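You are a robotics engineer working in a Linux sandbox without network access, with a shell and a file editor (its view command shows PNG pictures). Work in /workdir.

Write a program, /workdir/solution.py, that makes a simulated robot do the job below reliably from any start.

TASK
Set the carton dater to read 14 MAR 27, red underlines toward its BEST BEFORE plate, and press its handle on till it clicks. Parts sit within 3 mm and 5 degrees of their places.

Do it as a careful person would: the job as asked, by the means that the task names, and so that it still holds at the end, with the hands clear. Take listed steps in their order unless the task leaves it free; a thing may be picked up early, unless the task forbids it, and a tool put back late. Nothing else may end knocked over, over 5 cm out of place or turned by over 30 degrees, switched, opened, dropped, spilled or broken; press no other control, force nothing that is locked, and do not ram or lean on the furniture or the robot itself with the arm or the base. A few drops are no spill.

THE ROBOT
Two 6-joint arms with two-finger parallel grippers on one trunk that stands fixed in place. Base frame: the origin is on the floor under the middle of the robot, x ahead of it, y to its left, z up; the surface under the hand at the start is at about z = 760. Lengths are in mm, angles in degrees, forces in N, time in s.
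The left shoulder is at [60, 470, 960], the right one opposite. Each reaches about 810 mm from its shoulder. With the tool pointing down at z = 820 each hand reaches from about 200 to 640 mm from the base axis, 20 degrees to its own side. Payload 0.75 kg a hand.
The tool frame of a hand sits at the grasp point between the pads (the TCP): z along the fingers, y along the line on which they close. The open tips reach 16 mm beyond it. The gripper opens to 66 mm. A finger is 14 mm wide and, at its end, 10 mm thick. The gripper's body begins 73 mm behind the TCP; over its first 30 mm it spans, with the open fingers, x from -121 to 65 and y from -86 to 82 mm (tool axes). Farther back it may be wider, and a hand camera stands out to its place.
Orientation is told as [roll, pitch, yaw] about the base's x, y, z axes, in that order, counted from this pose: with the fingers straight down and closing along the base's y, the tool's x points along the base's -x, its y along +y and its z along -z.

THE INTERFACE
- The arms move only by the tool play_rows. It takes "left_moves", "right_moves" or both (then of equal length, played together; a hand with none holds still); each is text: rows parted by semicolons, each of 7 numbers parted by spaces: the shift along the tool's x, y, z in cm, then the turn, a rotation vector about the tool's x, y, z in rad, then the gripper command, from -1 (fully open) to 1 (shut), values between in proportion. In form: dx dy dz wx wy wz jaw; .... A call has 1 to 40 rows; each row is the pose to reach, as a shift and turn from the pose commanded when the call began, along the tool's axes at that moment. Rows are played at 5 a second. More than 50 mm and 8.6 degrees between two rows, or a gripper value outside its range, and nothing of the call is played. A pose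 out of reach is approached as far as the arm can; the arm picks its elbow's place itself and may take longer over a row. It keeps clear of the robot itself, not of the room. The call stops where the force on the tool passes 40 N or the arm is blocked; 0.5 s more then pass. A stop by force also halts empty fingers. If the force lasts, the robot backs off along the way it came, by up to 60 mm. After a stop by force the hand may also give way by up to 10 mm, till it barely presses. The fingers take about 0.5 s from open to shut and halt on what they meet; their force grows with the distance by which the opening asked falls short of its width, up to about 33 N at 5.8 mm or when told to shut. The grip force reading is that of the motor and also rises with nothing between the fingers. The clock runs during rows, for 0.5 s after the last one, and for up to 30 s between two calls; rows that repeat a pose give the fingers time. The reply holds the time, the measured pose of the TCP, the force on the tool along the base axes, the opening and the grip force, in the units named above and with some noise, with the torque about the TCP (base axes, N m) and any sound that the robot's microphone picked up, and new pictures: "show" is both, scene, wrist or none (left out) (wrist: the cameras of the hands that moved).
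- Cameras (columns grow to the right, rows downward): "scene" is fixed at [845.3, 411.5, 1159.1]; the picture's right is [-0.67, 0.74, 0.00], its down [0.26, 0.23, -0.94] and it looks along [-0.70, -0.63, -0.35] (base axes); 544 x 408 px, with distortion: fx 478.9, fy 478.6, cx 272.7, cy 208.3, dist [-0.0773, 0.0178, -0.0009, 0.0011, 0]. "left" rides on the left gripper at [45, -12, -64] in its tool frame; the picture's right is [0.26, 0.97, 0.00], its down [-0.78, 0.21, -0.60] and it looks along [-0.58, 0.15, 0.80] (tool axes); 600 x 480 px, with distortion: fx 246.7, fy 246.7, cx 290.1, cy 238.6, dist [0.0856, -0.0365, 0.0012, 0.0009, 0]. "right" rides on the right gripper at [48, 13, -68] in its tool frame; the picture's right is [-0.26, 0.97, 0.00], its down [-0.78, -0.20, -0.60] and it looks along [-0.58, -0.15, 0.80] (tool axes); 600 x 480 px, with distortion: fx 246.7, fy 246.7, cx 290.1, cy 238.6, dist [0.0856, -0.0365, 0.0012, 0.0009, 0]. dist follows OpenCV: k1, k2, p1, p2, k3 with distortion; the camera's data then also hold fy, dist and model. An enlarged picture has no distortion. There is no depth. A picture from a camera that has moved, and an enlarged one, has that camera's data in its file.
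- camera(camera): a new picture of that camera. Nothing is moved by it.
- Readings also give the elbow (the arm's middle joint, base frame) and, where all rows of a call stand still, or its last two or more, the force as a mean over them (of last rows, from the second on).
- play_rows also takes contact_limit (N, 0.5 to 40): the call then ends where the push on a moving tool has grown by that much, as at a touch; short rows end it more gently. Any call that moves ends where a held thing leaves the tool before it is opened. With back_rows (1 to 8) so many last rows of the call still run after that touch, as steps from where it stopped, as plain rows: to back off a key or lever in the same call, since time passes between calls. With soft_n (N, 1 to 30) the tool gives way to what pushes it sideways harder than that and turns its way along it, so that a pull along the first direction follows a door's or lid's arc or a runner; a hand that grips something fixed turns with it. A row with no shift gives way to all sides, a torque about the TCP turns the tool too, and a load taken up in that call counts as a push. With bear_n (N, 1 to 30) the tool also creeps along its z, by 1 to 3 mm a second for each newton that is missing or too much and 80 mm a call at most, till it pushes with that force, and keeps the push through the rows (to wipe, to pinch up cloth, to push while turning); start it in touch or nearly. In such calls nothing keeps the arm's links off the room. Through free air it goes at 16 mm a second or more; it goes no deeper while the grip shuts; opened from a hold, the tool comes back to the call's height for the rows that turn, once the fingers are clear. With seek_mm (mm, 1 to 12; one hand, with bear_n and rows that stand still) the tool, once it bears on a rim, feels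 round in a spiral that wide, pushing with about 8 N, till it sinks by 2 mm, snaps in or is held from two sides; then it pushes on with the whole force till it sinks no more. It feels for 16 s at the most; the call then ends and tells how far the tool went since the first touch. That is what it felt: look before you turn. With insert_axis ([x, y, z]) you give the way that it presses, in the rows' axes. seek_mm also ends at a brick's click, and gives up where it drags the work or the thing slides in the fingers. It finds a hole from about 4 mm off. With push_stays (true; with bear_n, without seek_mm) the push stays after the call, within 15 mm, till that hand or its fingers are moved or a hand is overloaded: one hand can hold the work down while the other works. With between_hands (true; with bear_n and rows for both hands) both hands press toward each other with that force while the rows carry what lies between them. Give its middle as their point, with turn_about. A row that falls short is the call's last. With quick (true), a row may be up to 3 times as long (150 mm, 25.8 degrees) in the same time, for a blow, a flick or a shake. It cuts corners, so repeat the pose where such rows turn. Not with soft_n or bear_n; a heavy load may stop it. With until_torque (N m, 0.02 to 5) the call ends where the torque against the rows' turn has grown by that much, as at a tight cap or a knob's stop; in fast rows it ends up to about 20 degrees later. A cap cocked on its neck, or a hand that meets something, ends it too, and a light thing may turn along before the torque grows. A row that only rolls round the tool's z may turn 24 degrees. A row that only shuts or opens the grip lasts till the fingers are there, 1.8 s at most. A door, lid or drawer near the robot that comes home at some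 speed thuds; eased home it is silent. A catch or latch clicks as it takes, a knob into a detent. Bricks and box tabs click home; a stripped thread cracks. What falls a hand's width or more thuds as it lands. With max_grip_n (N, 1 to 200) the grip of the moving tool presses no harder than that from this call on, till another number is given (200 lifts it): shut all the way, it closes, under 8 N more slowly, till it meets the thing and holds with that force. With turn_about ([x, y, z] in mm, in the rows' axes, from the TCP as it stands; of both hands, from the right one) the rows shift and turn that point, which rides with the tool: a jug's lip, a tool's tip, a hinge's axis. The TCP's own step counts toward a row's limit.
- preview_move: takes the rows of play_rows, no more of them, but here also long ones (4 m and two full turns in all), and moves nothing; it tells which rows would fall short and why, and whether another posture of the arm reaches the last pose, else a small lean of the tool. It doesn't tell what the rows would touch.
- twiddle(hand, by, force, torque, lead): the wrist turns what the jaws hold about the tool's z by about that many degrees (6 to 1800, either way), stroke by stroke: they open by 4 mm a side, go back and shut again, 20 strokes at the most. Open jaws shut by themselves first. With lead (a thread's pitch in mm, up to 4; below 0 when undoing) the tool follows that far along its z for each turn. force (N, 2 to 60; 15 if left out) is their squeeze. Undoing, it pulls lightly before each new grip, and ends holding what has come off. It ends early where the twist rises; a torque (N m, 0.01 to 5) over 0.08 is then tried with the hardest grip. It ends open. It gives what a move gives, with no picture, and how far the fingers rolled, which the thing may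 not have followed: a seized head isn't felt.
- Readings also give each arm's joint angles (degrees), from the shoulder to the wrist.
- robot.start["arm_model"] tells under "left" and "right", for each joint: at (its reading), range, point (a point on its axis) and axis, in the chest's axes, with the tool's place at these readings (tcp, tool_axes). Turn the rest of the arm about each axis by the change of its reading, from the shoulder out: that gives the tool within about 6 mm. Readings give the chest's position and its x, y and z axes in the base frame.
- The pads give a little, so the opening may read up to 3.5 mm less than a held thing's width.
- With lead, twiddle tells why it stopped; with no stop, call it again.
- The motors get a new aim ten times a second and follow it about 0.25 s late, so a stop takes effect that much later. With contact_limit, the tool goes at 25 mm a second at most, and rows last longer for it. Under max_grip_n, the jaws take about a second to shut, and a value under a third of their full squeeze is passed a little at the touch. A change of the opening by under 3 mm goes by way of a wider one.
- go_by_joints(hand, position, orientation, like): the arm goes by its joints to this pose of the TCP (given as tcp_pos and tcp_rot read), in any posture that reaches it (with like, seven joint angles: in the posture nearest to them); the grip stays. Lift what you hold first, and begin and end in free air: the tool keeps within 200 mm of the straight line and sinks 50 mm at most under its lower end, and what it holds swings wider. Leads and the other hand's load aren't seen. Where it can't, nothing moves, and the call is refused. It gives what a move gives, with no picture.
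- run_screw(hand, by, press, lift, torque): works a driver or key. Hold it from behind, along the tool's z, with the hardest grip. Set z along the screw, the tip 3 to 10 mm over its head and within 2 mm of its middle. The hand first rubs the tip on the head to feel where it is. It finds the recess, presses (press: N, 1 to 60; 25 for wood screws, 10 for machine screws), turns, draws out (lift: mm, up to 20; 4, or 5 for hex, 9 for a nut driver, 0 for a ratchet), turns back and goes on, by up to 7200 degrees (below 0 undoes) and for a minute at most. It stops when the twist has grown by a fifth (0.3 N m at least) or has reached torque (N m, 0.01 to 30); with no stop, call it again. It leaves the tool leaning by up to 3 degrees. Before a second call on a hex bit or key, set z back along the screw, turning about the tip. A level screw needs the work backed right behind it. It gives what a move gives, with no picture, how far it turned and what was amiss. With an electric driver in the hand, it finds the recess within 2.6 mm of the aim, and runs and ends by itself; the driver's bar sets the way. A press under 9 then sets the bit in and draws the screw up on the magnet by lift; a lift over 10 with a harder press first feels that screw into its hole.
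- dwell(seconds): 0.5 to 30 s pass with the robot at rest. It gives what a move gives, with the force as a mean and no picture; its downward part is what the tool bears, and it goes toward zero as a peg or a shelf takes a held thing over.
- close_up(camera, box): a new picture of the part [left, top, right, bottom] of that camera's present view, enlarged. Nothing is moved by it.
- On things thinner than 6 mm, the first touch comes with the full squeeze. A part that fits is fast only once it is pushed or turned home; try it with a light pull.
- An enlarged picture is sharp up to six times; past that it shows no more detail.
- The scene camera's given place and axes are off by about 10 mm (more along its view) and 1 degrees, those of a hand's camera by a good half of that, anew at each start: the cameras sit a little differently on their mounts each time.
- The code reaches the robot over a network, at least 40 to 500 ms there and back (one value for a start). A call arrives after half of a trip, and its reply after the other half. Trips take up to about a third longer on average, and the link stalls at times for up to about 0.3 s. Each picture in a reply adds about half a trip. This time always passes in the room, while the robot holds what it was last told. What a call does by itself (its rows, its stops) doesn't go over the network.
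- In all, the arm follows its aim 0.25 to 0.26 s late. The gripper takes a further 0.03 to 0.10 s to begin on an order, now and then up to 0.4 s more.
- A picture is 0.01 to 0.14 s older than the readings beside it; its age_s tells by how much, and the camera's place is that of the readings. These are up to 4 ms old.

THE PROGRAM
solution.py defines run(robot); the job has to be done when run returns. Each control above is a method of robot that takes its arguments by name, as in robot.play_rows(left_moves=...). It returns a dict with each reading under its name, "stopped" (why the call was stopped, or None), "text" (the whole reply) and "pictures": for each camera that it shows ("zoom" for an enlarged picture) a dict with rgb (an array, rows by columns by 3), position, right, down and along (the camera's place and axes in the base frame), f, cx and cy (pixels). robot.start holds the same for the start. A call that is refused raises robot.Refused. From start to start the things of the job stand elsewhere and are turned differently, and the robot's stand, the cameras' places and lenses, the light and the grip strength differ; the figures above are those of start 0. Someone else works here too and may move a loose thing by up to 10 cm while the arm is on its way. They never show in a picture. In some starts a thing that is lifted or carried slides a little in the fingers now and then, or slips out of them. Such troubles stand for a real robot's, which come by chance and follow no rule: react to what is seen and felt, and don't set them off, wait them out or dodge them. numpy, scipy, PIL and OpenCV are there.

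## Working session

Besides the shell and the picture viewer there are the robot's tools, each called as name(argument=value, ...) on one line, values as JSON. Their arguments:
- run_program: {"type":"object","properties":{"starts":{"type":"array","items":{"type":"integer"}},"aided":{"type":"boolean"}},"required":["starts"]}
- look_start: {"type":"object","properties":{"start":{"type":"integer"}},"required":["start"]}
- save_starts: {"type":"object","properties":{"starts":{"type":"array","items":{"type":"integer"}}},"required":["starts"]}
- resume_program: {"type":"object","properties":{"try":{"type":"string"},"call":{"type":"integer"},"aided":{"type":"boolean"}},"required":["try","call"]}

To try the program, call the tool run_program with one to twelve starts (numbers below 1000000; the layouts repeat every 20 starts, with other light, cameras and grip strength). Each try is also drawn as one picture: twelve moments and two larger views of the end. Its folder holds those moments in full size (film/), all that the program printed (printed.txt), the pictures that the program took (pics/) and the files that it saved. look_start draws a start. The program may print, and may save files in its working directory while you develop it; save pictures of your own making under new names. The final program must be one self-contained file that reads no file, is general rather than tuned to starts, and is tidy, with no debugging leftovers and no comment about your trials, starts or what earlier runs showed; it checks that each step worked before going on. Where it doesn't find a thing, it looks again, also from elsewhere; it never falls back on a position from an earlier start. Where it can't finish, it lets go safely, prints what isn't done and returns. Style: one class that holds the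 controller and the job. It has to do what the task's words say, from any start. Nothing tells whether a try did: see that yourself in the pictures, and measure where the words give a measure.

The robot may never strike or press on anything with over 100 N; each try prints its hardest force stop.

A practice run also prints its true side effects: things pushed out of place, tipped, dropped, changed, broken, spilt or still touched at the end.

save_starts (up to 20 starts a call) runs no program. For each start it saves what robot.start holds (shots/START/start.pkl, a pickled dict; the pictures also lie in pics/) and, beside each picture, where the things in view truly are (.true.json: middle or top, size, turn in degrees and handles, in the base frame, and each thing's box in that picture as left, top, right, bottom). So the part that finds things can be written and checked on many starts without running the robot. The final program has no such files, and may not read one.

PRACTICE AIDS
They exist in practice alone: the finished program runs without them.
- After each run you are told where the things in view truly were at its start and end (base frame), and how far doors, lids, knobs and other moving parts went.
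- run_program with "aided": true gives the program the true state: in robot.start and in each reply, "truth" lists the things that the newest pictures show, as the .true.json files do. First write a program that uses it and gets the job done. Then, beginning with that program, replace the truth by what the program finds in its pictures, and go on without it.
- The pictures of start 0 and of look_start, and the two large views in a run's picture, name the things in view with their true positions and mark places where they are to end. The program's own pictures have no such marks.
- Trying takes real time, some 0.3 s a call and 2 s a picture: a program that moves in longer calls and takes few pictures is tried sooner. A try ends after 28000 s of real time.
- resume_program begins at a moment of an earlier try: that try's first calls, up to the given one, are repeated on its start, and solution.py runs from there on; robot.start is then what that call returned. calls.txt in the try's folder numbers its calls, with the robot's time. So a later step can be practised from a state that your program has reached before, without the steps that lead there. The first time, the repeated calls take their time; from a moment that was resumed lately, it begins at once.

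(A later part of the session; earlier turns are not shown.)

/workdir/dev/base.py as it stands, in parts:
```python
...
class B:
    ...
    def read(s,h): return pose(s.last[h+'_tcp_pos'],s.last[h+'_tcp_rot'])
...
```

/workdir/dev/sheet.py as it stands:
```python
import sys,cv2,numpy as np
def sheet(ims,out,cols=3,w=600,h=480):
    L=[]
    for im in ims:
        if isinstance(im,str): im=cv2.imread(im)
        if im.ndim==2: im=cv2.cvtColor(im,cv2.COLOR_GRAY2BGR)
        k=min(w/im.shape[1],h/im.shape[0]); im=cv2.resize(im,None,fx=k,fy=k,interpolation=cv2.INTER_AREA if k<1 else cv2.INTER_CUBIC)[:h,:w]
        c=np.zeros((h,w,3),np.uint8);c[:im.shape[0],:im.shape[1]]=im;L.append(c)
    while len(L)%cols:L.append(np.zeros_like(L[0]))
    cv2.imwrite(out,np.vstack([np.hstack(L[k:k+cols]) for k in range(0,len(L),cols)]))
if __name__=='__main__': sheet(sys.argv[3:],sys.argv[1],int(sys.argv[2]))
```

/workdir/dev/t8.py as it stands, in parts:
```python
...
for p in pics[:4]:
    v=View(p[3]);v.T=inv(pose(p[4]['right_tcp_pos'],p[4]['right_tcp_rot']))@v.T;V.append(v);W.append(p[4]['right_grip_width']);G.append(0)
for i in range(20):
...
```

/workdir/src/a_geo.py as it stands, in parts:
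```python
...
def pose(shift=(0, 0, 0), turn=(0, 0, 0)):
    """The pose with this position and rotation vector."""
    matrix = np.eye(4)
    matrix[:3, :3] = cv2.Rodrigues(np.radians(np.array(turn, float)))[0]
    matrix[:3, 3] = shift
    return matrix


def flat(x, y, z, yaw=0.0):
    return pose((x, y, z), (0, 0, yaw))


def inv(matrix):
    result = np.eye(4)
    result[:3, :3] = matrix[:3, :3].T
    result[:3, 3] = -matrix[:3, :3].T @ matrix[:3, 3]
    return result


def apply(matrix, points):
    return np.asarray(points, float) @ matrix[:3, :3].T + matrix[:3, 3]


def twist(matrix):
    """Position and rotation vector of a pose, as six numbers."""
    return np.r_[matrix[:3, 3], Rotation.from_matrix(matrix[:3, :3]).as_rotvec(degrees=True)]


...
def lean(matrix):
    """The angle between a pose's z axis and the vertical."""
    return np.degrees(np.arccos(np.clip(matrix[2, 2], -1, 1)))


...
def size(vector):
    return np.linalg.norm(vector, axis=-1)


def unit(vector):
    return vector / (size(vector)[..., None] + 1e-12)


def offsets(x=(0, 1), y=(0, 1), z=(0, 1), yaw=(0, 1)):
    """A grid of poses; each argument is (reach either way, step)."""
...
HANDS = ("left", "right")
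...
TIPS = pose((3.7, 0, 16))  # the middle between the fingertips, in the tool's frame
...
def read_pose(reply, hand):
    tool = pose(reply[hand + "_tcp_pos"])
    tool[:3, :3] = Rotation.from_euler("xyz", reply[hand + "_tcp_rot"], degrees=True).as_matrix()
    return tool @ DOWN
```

```bash
cd /workdir/src; cat > b_shapes.py <<'E'
# ------------------------------------------------------------------------------------- parts
# A part's origin is the middle of its top. Its edges are rows of twelve numbers: a point, the
# edge's direction, the way out across it, and a mix of colours that grows along that way (zeros
# where the background is unknown).

TABLE = 760.0
DATE = ("1", "4", "MAR", "2", "7")
POCKETS = [np.array([x, 6.0, 0.0]) for x in (-44, -22, 0, 22, 44)]
HEAD, SHANK = 14.0, 17.0
BRIGHTER, LESS_RED, ANY = (0.33, 0.34, 0.33), (-0.4, 0.7, 0.3), (0, 0, 0)
GLYPHS = {  # outlines in tenths of a mm; holes run the other way round
    "1": "-12,100 -52,73 -52,49 -12,73 -12,-39 -53,-39 -53,-62 59,-62 59,-39 21,-39 21,100",
    "2": "-34,95 -50,80 -58,56 -26,54 -23,65 -8,77 3,77 17,70 20,50 8,31 -31,-3 -50,-23 -60,-40 -60,-62 "
         "56,-62 56,-37 -22,-37 -14,-25 32,13 45,29 54,57 48,82 33,95 14,102 -12,101",
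    "3": "-6,102 -27,98 -43,89 -54,75 -60,57 -28,55 -23,68 -8,77 5,77 16,70 21,58 19,46 4,34 -19,33 -19,8 "
         "5,8 18,2 24,-8 22,-27 11,-36 -5,-38 -22,-31 -29,-15 -62,-18 -56,-37 -42,-53 -22,-62 5,-64 "
         "36,-56 55,-34 56,-6 46,10 19,22 35,27 52,48 53,64 48,81 36,93 18,100",
    "4": "11,70 11,-6 -38,-6 | 42,100 6,100 -64,-6 -64,-29 11,-29 11,-62 42,-62 42,-29 65,-29 65,-6 42,-6",
    "7": "55,100 -58,100 -58,74 25,74 -5,30 -21,-2 -31,-34 -34,-62 0,-62 3,-32 12,-1 26,29 55,75",
    "9": "-6,77 6,76 15,70 23,49 18,28 -1,18 -18,23 -26,43 -22,66 | -7,102 -35,94 -50,80 -58,57 -58,32 "
         "-46,9 -22,-5 6,-2 24,11 20,-21 12,-34 0,-39 -16,-36 -26,-23 -56,-27 -49,-45 -22,-63 0,-64 "
         "27,-56 46,-35 56,0 57,35 50,69 41,85 19,99",
    "MAR": "3,32 11,9 -5,9 | 46,31 66,31 70,27 70,21 65,17 46,17 | -29,39 -42,39 -54,1 -66,39 -80,39 "
           "-80,-11 -71,-11 -71,26 -58,-11 -51,-11 -38,26 -38,-11 -29,-11 | -3,39 -21,-11 -11,-11 -7,2 "
           "13,2 18,-11 28,-11 9,39 | 36,39 36,-11 46,-11 46,9 59,9 71,-11 82,-11 69,10 76,14 80,21 "
           "80,29 77,35 67,39",
    "MAY": "9,32 17,9 1,9 | -25,40 -39,40 -52,1 -65,40 -79,40 -79,-13 -70,-13 -70,26 -56,-13 -48,-13 "
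           "-34,26 -34,-13 -25,-13 | 16,40 3,40 -17,-13 -6,-13 -1,1 20,1 25,-13 35,-13 | 83,40 72,40 "
           "58,17 45,40 34,40 53,9 53,-13 63,-13 63,9",
}


def rectangle(left, right, front, back):
    return np.array([(left, front), (right, front), (right, back), (left, back)], float)


def glyph_outlines(name):
    return [np.array([corner.split(",") for corner in outline.split()], float) / 10
            for outline in GLYPHS[name].split("|")]


def edge(start, end, out, colours, step):
    start, end = np.array(start, float), np.array(end, float)
    count = max(1, int(size(end - start) / step))
    along = (np.arange(count)[:, None] + 1) / (count + 1)
    return np.c_[start + along * (end - start), np.tile(np.r_[unit(end - start), out, colours], (count, 1))]


def outline_edges(corners, colours, step, height=0.0):
    """The edges of a flat figure whose corners run anticlockwise."""
    corners = np.c_[corners, np.full(len(corners), height)]
    return np.vstack([edge(a, b, unit(np.cross(b - a, (0, 0, 1))), colours, step)
                      for a, b in zip(corners, np.roll(corners, -1, axis=0))])


def box(low, high, radius=0.0, colours=None):
    """A box with rounded edges; its outline is fitted only if colours are given."""
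    return SimpleNamespace(low=np.array(low, float), high=np.array(high, float), radius=radius,
                           colours=colours)


def shape(marks, boxes, step):
    return SimpleNamespace(marks=np.vstack([np.zeros((0, 12))] + marks), boxes=boxes, step=step,
                           height=-min(part.low[2] for part in boxes))


UNDERLINE = rectangle(-7.2, 7.2, -10.28, -8.72)
PLATE = outline_edges(rectangle(-50, 50, -28.5, -13.5), LESS_RED, 1.5)
BLOCK_BOXES = [box((-10, -13, -HEAD), (10, 13, 0), 0.6, ANY),
               box((-7.5, -9.5, -HEAD - SHANK), (7.5, 9.5, -HEAD), 0.3)]
SHAPES = {name: shape([outline_edges(UNDERLINE, LESS_RED, 0.6)]
                      + [outline_edges(corners, BRIGHTER, 0.6) for corners in glyph_outlines(name)],
                      BLOCK_BOXES, 1.0) for name in GLYPHS}
SHAPES["frame"] = shape(
    [PLATE] + [outline_edges(rectangle(-8.7, 8.7, -10.8, 10.8) + pocket[:2], BRIGHTER, 1.5)
               for pocket in POCKETS],
    [box((-80, -30, -18), (80, 30, 0)), box((-72, 2, 0), (-64, 10, 10)), box((64, 2, 0), (72, 10, 10))], 1.5)
SHAPES["case"] = shape([], [box((-88, -58, -14), (88, 58, 0), 0.5, BRIGHTER)], 3.0)
SHAPES["handle"] = shape([], [
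    box((-56, -9, -19), (56, 9, 0), 4.0, (-1, 1, 0)),
    box((-49, -4, -50), (-41, 4, -19), 0.5, BRIGHTER), box((41, -4, -50), (49, 4, -19), 0.5, BRIGHTER),
    box((-78, -18, -67.5), (-58, 18, -52.5), 0.5, BRIGHTER), box((58, -18, -67.5), (78, 18, -52.5), 0.5, BRIGHTER),
], 1.5)


def silhouette(part, eye, step):
    """The outline of a box as it is seen from the eye."""
    low, high = part.low + part.radius, part.high - part.radius
    edges = [np.zeros((0, 12))]
    for axis in range(3):
        across = np.eye(3)[[(axis + 1) % 3, (axis + 2) % 3]]
        for signs in itertools.product((-1, 1), repeat=2):
            faces = across * np.array(signs)[:, None]
            start = np.where(faces.sum(0) > 0, high, low)
            facing = faces @ (eye - start) > part.radius
            if facing[0] != facing[1]:
                out = unit(np.cross(np.eye(3)[axis], eye - start))
                out *= np.sign(out @ faces.sum(0))
                start = start + part.radius * out
                edges.append(edge(start, start + (high - low) * np.eye(3)[axis], out, part.colours, step))
    return np.vstack(edges)


def behind(part, eye, points, margin):
    """Which points a box, grown by the margin, hides from the eye."""
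    rays = points - eye + 1e-9
    near, far = (part.low - margin - eye) / rays, (part.high + margin - eye) / rays
    entry, leave = np.minimum(near, far).max(1), np.maximum(near, far).min(1)
    return (entry < leave) & (entry < 1) & (leave > 0)


def visible_edges(form, where, view, others=()):
    """The edges of a part that neither it nor one of the others, (shape, pose), hides."""
    eye = apply(inv(where), view.pose[:3, 3])
    groups = [(None, form.marks)] + [(part, silhouette(part, eye, form.step))
                                     for part in form.boxes if part.colours is not None]
    edges = np.vstack([rows[~np.any([behind(part, eye, rows[:, :3], -0.1 if owner is None else 0.3)
                                     & (part is not owner) for part in form.boxes], axis=0)]
                       for owner, rows in groups])
    for other, other_pose in others:
        for part in other.boxes:
            edges = edges[~behind(part, apply(inv(other_pose), view.pose[:3, 3]),
                                  apply(inv(other_pose) @ where, edges[:, :3]), 0.6)]
    return edges


def finger_lines(width, length):
    """For each finger, the four corners of its outline in the frame of the tips."""
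    for side in (1, -1):
        far = np.array([-4.98, side * (width - 0.26) / 2, 0])
        near = far + (9.96, side * 1.46, 0)
        yield side, np.array([far + length * np.array([-0.32, side * 0.08, -1]), far, near,
                              near + length * np.array([0.22, side * 0.40, -1])])


def finger_edges(width):
    edges = []
    for side, (far_root, far, near, near_root) in finger_lines(width, 20):
        edges += [edge(far, far + (9.96, 0, 0), (0, -side, 1), BRIGHTER, 0.8),
                  edge(far, far_root, (0, -side, 0), BRIGHTER, 1.4),
                  edge(near, near_root, (1, 0, 1), BRIGHTER, 1.4)]
    return np.vstack(edges)


E
cat > c_vision.py <<'E'
# ------------------------------------------------------------------------------------ vision
# A view has an image, a focal length, a centre, a pose, and a mask of what the fingers hide.


def pixels(view, points):
    """Where points, given in the camera's frame, fall in the picture."""
    return points[..., :2] / np.maximum(points[..., 2:], 1.0) * view.focal + view.centre


def project(view, points):
    return pixels(view, apply(inv(view.pose), points))


def on_plane(view, spots, height):
    """The points at this height that these pixels show."""
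    rays = np.c_[(spots - view.centre) / view.focal, np.ones(len(spots))] @ view.pose[:3, :3].T
    return view.pose[:3, 3] + rays * (height - view.pose[2, 3]) / np.minimum(rays[:, 2:], -0.05)


def sample(image, spots, outside=0.0):
    spots = np.clip(spots, -1e4, 1e4).astype(np.float32)
    return cv2.remap(image, spots[..., 0], spots[..., 1], cv2.INTER_LINEAR, borderValue=(outside,) * 3)


def blind(view, spots):
    return sample(view.mask, spots[None], 1.0)[0] > 0


def finger_mask(view, tips, width):
    mask = np.zeros(view.image.shape[:2], np.float32)
    for side, corners in finger_lines(width - 1.5, 60):
        corners = np.r_[corners + (0, 0, 1.0), [(-40, side * 80, -60)]]
        cv2.fillConvexPoly(mask, cv2.convexHull(project(view, apply(tips, corners)).astype(np.int32)), 1.0)
    mask[:3] = mask[-3:] = mask[:, :3] = mask[:, -3:] = 1.0
    return mask


def edge_normals(view, seen, edges):
    """The edges' pixels, and in the picture their directions and their ways out."""
    spots = pixels(view, apply(seen, edges[:, :3]))
    along = unit(pixels(view, apply(seen, edges[:, :3] + 0.1 * edges[:, 3:6])) - spots)
    out = pixels(view, apply(seen, edges[:, :3] + 0.1 * edges[:, 6:9])) - spots
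    normals = along[:, ::-1] * (-1, 1)
    return spots, along, normals * np.sign((out * normals).sum(1))[:, None]


def strength(change, colours):
    return np.where(colours.any(-1), (change * colours).sum(-1), 0.6 * size(change))


def best_offsets(view, where, edges, grid, blur):
    """The part's pose after each offset of the grid, those first whose edges fit the picture best."""
    seen = inv(view.pose) @ where
    edges = edges[::1 + len(edges) // 160]
    sigma = max(0.8, blur * view.focal / max(seen[2, 3], 30.0))
    smooth = cv2.GaussianBlur(view.image, (0, 0), sigma)
    normals = edge_normals(view, seen, edges)[2]
    moved = seen @ grid
    spots = pixels(view, edges[:, :3] @ moved[:, :3, :3].transpose(0, 2, 1) + moved[:, None, :3, 3])
    change = sum(sample(cv2.Sobel(smooth, cv2.CV_32F, 1 - axis, axis) * (1 - view.mask[..., None]), spots)
                 * normals[:, axis, None] for axis in (0, 1))
    scores = np.clip(strength(change * sigma / 8, edges[:, 9:]), -6, 12).mean(1)
    return where @ grid[np.argsort(-scores)[:20]]


def seek_edges(view, seen, edges, reach):
    """Looks across each edge, up to reach pixels, for the step of colour that it stands for."""
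    spots, along, normals = edge_normals(view, seen, edges)
    steps = np.arange(-np.ceil(reach) - 2, np.ceil(reach) + 2.01, 0.5)
    line = spots[:, None] + steps[:, None] * normals[:, None]
    profile = sum(sample(view.image, line + shift * along[:, None]) for shift in (-1, 0, 1)) / 3
    slope = strength((profile[:, 4:] + profile[:, 3:-1] - profile[:, 1:-3] - profile[:, :-4]) / 3,
                     edges[:, None, 9:])
    before, here, after, steps = slope[:, :-2], slope[:, 1:-1], slope[:, 2:], steps[3:-3]
    peaks = (here >= before) & (here > after) & (here > 3.0)
    merit = peaks * np.sqrt(abs(here)) * np.exp(-0.5 * (steps / reach) ** 2)
    best = (np.arange(len(edges)), merit.argmax(1))
    shift = steps[best[1]] + 0.25 * (before - after)[best] / np.minimum((before - 2 * here + after)[best], -1e-6)
    found = merit.max(1) > 0
    return normals, (spots * normals).sum(1) + shift * found, found, ~blind(view, spots)


def fit_edges(view, where, edges, reaches, spread, prior=None):
    """Fits a part's pose to the picture, looking for its edges less far (in mm) in each round.

    spread tells how far, along and about the part's axes, the pose is expected to lie from the prior.
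    """
    seen = inv(view.pose) @ where
    prior = seen if prior is None else inv(view.pose) @ prior
    scale = view.focal / max(np.median(apply(seen, edges[:, :3])[:, 2]), 30.0) if len(edges) else 1.0
    if len(edges) < 12 or seen[2, 3] < 20:
        return SimpleNamespace(pose=where, score=0.0, count=0, edges=edges, good=np.zeros(len(edges), bool))
    stiffness, noise = np.diag(1 / np.square(spread)), max(0.4, 0.1 * scale)
    for reach in reaches:
        reach = max(2.0, reach * scale)
        normals, targets, found, clear = seek_edges(view, seen, edges, reach)
        for round_ in range(4):
            points = apply(seen, edges[:, :3])
            misses = targets - (pixels(view, points) * normals).sum(1)
            pull = (np.c_[normals, -(normals * points[:, :2]).sum(1) / points[:, 2]]
                    * view.focal / points[:, 2:]) @ seen[:3, :3]
            slopes = np.c_[pull, np.radians(np.cross(edges[:, :3], pull))]
            tolerance = max(1.5 * noise, 0.7 * reach / (1 + round_))
            weights = (found & clear) / (1 + (misses / tolerance) ** 2) ** 2 / (8 * noise**2)
            step = np.linalg.solve(slopes.T @ (slopes * weights[:, None]) + stiffness,
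                                   slopes.T @ (weights * misses) - stiffness @ twist(inv(prior) @ seen))
            seen = seen @ pose(step[:3], step[3:])
    good = found & clear & (abs(misses) < 2.5 * noise)
    return SimpleNamespace(pose=view.pose @ seen, score=good.sum() / max(clear.sum(), 30), count=good.sum(),
                           edges=edges, good=good)


def blobs(view, mask, height, gap):
    """The pose, length and width of each patch of the mask, taken to lie at this height."""
    mask = cv2.morphologyEx((mask & (view.mask == 0)).astype(np.uint8), cv2.MORPH_CLOSE, np.ones((gap, gap)))
    for contour in cv2.findContours(mask, cv2.RETR_EXTERNAL, cv2.CHAIN_APPROX_NONE)[0]:
        if len(contour) >= 10:
            points = on_plane(view, contour[:, 0].astype(float), height)
            (x, y), (length, width), yaw = cv2.minAreaRect(points[:, :2].astype(np.float32))
            if 150 < x < 660 and abs(y) < 640:
                yield flat(x, y, height, yaw + 90 * (length < width)), max(length, width), min(length, width)


def find_large(view, name, tilt, others=()):
    """Finds the frame by its red plate, the handle by its red grip or the case by its brown."""
    form = SHAPES[name]
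    height = TABLE + form.height
    red, green, blue = cv2.GaussianBlur(view.image, (0, 0), 0.8).transpose(2, 0, 1) + 8
    if name == "case":
        brown = (red > 1.15 * green) & (red < 2.1 * green) & (green < 1.5 * blue) & (green < 135)
        guesses = [where for where, length, width in blobs(view, brown, height, 7)
                   if 130 < length < 230 and 85 < width < 155]
        grid = offsets((28, 4), (28, 4), (24, 12), (9, 3))
    else:
        guesses = [where for where, length, width in blobs(view, (red > 1.5 * green) & (red > 1.5 * blue), height, 5)
                   if 55 < length < 150 and 8 < width < 45]
        grid = offsets((30, 2.5), (10, 2.5), (24, 12), (4, 2))
    if name == "frame":
        guesses = [where @ flat(0, 0, 0, yaw) @ pose((0, 21, 0)) for where in guesses for yaw in (0, 180)]
    fits = []
    for guess in guesses:
        for start in best_offsets(view, guess, visible_edges(form, guess, view, others), grid, 1.8)[:9:3]:
            fit = SimpleNamespace(pose=start)
            for reaches in ((6, 4, 2.5), (1.5, 0.8, 0.6)):
                fit = fit_edges(view, fit.pose, visible_edges(form, fit.pose, view, others), reaches,
                                (30, 30, 20, tilt, tilt, 10), start)
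            if fit.score > 0.6 and fit.count > 0.55 * len(fit.edges):
                fits.append(fit)
    return max(fits, key=lambda fit: fit.count, default=None)


TOP_GRID = np.stack(np.meshgrid(np.arange(-12, 12.1, 0.5), np.arange(-15, 15.1, 0.5)), -1)


def top_pattern(name):
    """How a block's top looks in green light, two pixels to the mm."""
    canvas = np.ones((8 * 49, 8 * 37), np.float32)
    for figure in (glyph_outlines(name), [UNDERLINE]):
        cv2.fillPoly(canvas, [np.round((corners + (9, 12)) * 16 + 3.5).astype(np.int32) for corners in figure], 0.0)
    return cv2.resize(canvas, (37, 49), interpolation=cv2.INTER_AREA)


PATTERNS = {name: top_pattern(name) for name in GLYPHS}


def read_top(view, where):
    """For each glyph, how well a block's top near this pose matches it, and the pose that matches."""
    points = apply(where, np.dstack([TOP_GRID, np.zeros(TOP_GRID.shape[:2])]))
    grain = max(apply(inv(view.pose), where[:3, 3])[2], 30.0) / view.focal
    patch = sample(cv2.GaussianBlur(view.image[..., 1], (0, 0), max(0.3, 0.2 / grain)), project(view, points))
    readings = []
    for name, pattern in PATTERNS.items():
        match = cv2.matchTemplate(patch, cv2.GaussianBlur(pattern, (0, 0), max(0.5, 1.6 * grain)),
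                                  cv2.TM_CCOEFF_NORMED)
        _, score, _, (column, row) = cv2.minMaxLoc(match)
        readings.append(SimpleNamespace(name=name, score=score, pose=where @ pose((column / 2 - 3, row / 2 - 3, 0))))
    return sorted(readings, key=lambda reading: -reading.score)


def find_blocks(view):
    """Finds the blocks that stand upright by their red underlines, and reads their glyphs."""
    height = TABLE + 36
    span = int(4.5 * view.focal / (view.pose[2, 3] - height)) * 2 + 1
    redness = cv2.GaussianBlur(view.image[..., 0] - view.image[..., 1], (0, 0), 0.6)
    ridges = cv2.morphologyEx(redness, cv2.MORPH_TOPHAT, cv2.getStructuringElement(cv2.MORPH_ELLIPSE, (span, span)))
    found = []
    for level in (25, 45, 70):
        for where, length, width in blobs(view, ridges > level, height, 1):
            if 9 < length < 19 and width < 4.5 and all(size(apply(inv(block.pose) @ where, (0, 9.5, 0))[:2]) > 22
                                                       or block.score < 0.85 for block in found):
                guesses = [where @ flat(0, 0, 0, yaw + turn) @ pose((0, 9.5, 0))
                           for yaw in (0, 180) for turn in (-5, 0, 5)]
                found.append(max((read_top(view, guess)[0] for guess in guesses), key=lambda block: block.score))
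    blocks = []
    for block in sorted(found, key=lambda block: -block.score):
        if block.score > 0.68 and all(size(block.pose[:2, 3] - other.pose[:2, 3]) > 14 for other in blocks):
            blocks.append(block)
    return blocks


E
cd ../dev; cat > lib.py <<'E'
import os,pickle,json,glob,time
exec(''.join(open('/workdir/src/'+f).read() for f in('a_geo.py','b_shapes.py','c_vision.py')))
from sheet import sheet
np.set_printoptions(precision=2,suppress=True,linewidth=200)
def mkview(p,rd=None,h=None,shift=(0,0,0)):
    im=p['rgb'];K=np.array([[p['f'],0,p['cx']],[0,p.get('fy',p['f']),p['cy']],[0,0,1.]]);edge_=None
    if 'dist' in p:
        m=cv2.initUndistortRectifyMap(K,np.array(p['dist']),None,K,im.shape[1::-1],cv2.CV_32FC1)
        edge_=cv2.erode(cv2.remap(np.ones(im.shape[:2],np.uint8),*m,0),np.ones((7,7)))==0;im=cv2.remap(im,*m,cv2.INTER_CUBIC)
    U,_,V=np.linalg.svd(np.c_[p['right'],p['down'],p['along']]);T=pose(p['position']);T[:3,:3]=U@V
    v=SimpleNamespace(image=im.astype(np.float32),focal=p['f'],centre=np.array([p['cx'],p['cy']]),pose=T,mask=np.zeros(im.shape[:2],np.float32))
    if rd is not None: v.mask=finger_mask(v,read_pose(rd,h)@pose(shift)@TIPS,rd[h+'_grip_width'])
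    if edge_ is not None: v.mask[edge_]=1
    return v
def draw(v,fits,k=1,mask=True):
    im=v.image.clip(0,255).astype(np.uint8)[...,::-1].copy()
    if mask: im[...,0][v.mask>0]=120
    im=cv2.resize(im,None,fx=k,fy=k,interpolation=cv2.INTER_CUBIC)
    for f in fits:
        if f is None: continue
        if hasattr(f,'edges'):
            for u,g in zip(project(v,apply(f.pose,f.edges[:,:3])),f.good):
                if abs(u).max()<5000: cv2.circle(im,tuple(np.round(((u+.5)*k-.5)*16).astype(int)),12,(0,255,0) if g else (255,0,255),-1,cv2.LINE_AA,4)
        else:
            u=project(v,apply(f.pose,np.c_[rectangle(-10,10,-13,13),np.zeros(4)]))*k
            cv2.polylines(im,[u.astype(np.int32)],True,(0,255,0));cv2.putText(im,'%s %.2f'%(f.name,f.score),tuple(u[0].astype(int)),0,.45,(255,255,0),1)
    return im
E
cat > t13.py <<'E'
from lib import *
N={'digit seven block':'7','digit one block':'1','march block':'MAR','digit two block':'2','digit four block':'4','may block':'MAY','digit three block':'3','digit nine block':'9','dater frame':'frame','dater handle':'handle','type case':'case'}
L=[]
for i in range(20):
    if i==5: continue
    s=pickle.load(open(f'../shots/{i}/start.pkl','rb'))
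    for h in HANDS:
        v=mkview(s['pictures'][h],s,h);tr={N[t['name']]:t for t in json.load(open(f'../shots/{i}/pics/000_{h}.true.json'))['things'] if t['name'] in N}
        t0=time.time();F={n:find_large(v,n,6) for n in('frame','case','handle')};t1=time.time();B=find_blocks(v);t2=time.time()
        def d(n,T): return int(size(T[:2,3]-tr[n]['centre'][:2])) if n in tr else -1
        print(i,h,int(v.pose[2,3]),[(n,d(n,f.pose),round(float(f.score),2),int(lean(f.pose))) if f else (n,'-' if n in tr else '') for n,f in F.items()],' '.join('%s:%d'%(b.name,d(b.name,b.pose)) for b in B),'%.1f %.1f'%(t1-t0,t2-t1))
        L.append(draw(v,list(F.values())+B)[:330])
sheet(L[:15],'a.png',3,600,330)
E
python t13.py
```

```text
0 left 1120 [('frame', '-'), ('case', 16, 0.99, 2), ('handle', '-')]  0.9 0.0
0 right 1123 [('frame', 35, 1.0, 6), ('case', '-'), ('handle', 32, 0.89, 3)]  1.9 0.0
1 left 1050 [('frame', 26, 1.0, 1), ('case', 7, 1.0, 1), ('handle', '-')] 1:7 9:10 3:10 2:8 7:1 4:12 MAY:3 MAR:8 1.4 1.2
1 right 1100 [('frame', '-'), ('case', '-'), ('handle', '-')]  1.1 0.0
2 left 1135 [('frame', '-'), ('case', 9, 0.94, 1), ('handle', '-')]  1.5 0.0
2 right 1119 [('frame', '-'), ('case', '-'), ('handle', 15, 0.95, 2)] 4:23 3:21 0.9 0.5
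3 left 1114 [('frame', 10, 1.0, 1), ('case', 9, 1.0, 0), ('handle', '-')] 1:9 9:9 4:8 2:9 7:8 MAR:9 MAY:8 1.1 1.0
3 right 1050 [('frame', '-'), ('case', '-'), ('handle', 10, 0.82, 4)]  1.7 0.0
4 left 1088 [('frame', 13, 1.0, 2), ('case', 14, 1.0, 1), ('handle', '-')] 1:13 3:12 1.1 0.5
4 right 1090 [('frame', 11, 1.0, 1), ('case', '-'), ('handle', 13, 0.72, 3)]  2.2 0.5
6 left 1049 [('frame', '-'), ('case', 9, 1.0, 2), ('handle', '-')] 7:5 9:7 2:6 3:9 1:7 4:8 MAY:6 MAR:6 0.4 1.3
6 right 1178 [('frame', '-'), ('case', 16, 0.84, 0), ('handle', 10, 0.83, 3)]  1.2 0.3
7 left 1097 [('frame', 22, 1.0, 6), ('case', 19, 1.0, 3), ('handle', '-')] 3:18 1:19 7:21 MAY:19 MAR:402 1.1 1.0
7 right 1089 [('frame', 14, 1.0, 6), ('case', '-'), ('handle', 8, 0.84, 3)] 4:19 3:20 2.4 0.5
8 left 1133 [('frame', '-'), ('case', 14, 0.98, 3), ('handle', '-')] 3:12 1:11 MAY:11 0.4 0.7
8 right 1092 [('frame', 27, 1.0, 9), ('case', '-'), ('handle', 23, 0.8, 3)] 4:31 2.0 0.8
9 left 1049 [('frame', 19, 1.0, 5), ('case', 24, 0.98, 4), ('handle', '-')] 7:25 4:18 1:21 9:19 2:23 3:20 MAY:23 MAR:25 1.3 1.5
9 right 1176 [('frame', 18, 1.0, 5), ('case', 19, 0.94, 2), ('handle', 28, 0.81, 1)]  1.8 0.0
10 left 1154 [('frame', 27, 0.83, 3), ('case', 19, 1.0, 1), ('handle', '-')] MAR:419 1.3 0.3
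10 right 1117 [('frame', 9, 1.0, 4), ('case', '-'), ('handle', 9, 0.91, 0)]  2.6 0.2
11 left 1116 [('frame', 33, 1.0, 7), ('case', 39, 0.98, 8), ('handle', '-')] MAY:40 7:43 1.5 0.3
11 right 1110 [('frame', '-'), ('case', '-'), ('handle', 12, 0.87, 3)]  1.8 0.3
12 left 1172 [('frame', '-'), ('case', '-'), ('handle', '-')]  0.0 0.0
12 right 1048 [('frame', 21, 1.0, 1), ('case', '-'), ('handle', 28, 0.82, 2)]  1.6 0.2
13 left 1072 [('frame', 47, 0.66, 1), ('case', 12, 0.88, 1), ('handle', '-')] 3:9 4:9 9:8 1:10 MAY:10 2:9 7:10 MAR:273 1.0 1.4
13 right 1076 [('frame', '-'), ('case', '-'), ('handle', '-')] 3:23 1.1 0.2
14 left 1049 [('frame', 15, 1.0, 1), ('case', 15, 1.0, 3), ('handle', '-')] 3:15 7:17 9:15 4:17 1:15 MAY:15 2:17 1.7 1.8
14 right 1050 [('frame', 18, 1.0, 4), ('case', '-'), ('handle', 17, 0.78, 2)]  2.5 0.0
15 left 1087 [('frame', 17, 1.0, 4), ('case', 12, 0.94, 2), ('handle', '-')] 1:12 3:14 7:12 1.3 0.5
15 right 1051 [('frame', '-'), ('case', '-'), ('handle', 20, 0.94, 4)] 3:35 1.0 0.2
16 left 1127 [('frame', 14, 1.0, 2), ('case', '-'), ('handle', '-')] 9:6 4:7 2:5 7:5 MAY:6 1.2 1.0
16 right 1137 [('frame', '-'), ('case', '-'), ('handle', 12, 0.94, 1)] 4:22 3:18 0.5 0.5
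17 left 1115 [('frame', 26, 1.0, 3), ('case', 28, 1.0, 3), ('handle', '-')] 7:23 2:22 9:22 1:24 4:23 3:25 MAY:24 1.4 1.7
17 right 1099 [('frame', 24, 1.0, 5), ('case', 28, 0.99, 7), ('handle', 17, 0.83, 3)] 4:25 1:29 3:27 9:27 2:28 2.7 1.1
18 left 1126 [('frame', '-'), ('case', 18, 1.0, 2), ('handle', '-')] 4:18 3:17 1:18 9:17 2:17 7:18 MAR:378 1.4 0.9
18 right 1097 [('frame', 9, 1.0, 1), ('case', '-'), ('handle', '-')] 4:22 2.0 0.2
19 left 1090 [('frame', '-'), ('case', 6, 1.0, 1), ('handle', '-')] 7:5 MAY:5 1.1 0.3
19 right 1080 [('frame', '-'), ('case', '-'), ('handle', 8, 0.88, 0)] 4:7 0.8 0.3
```

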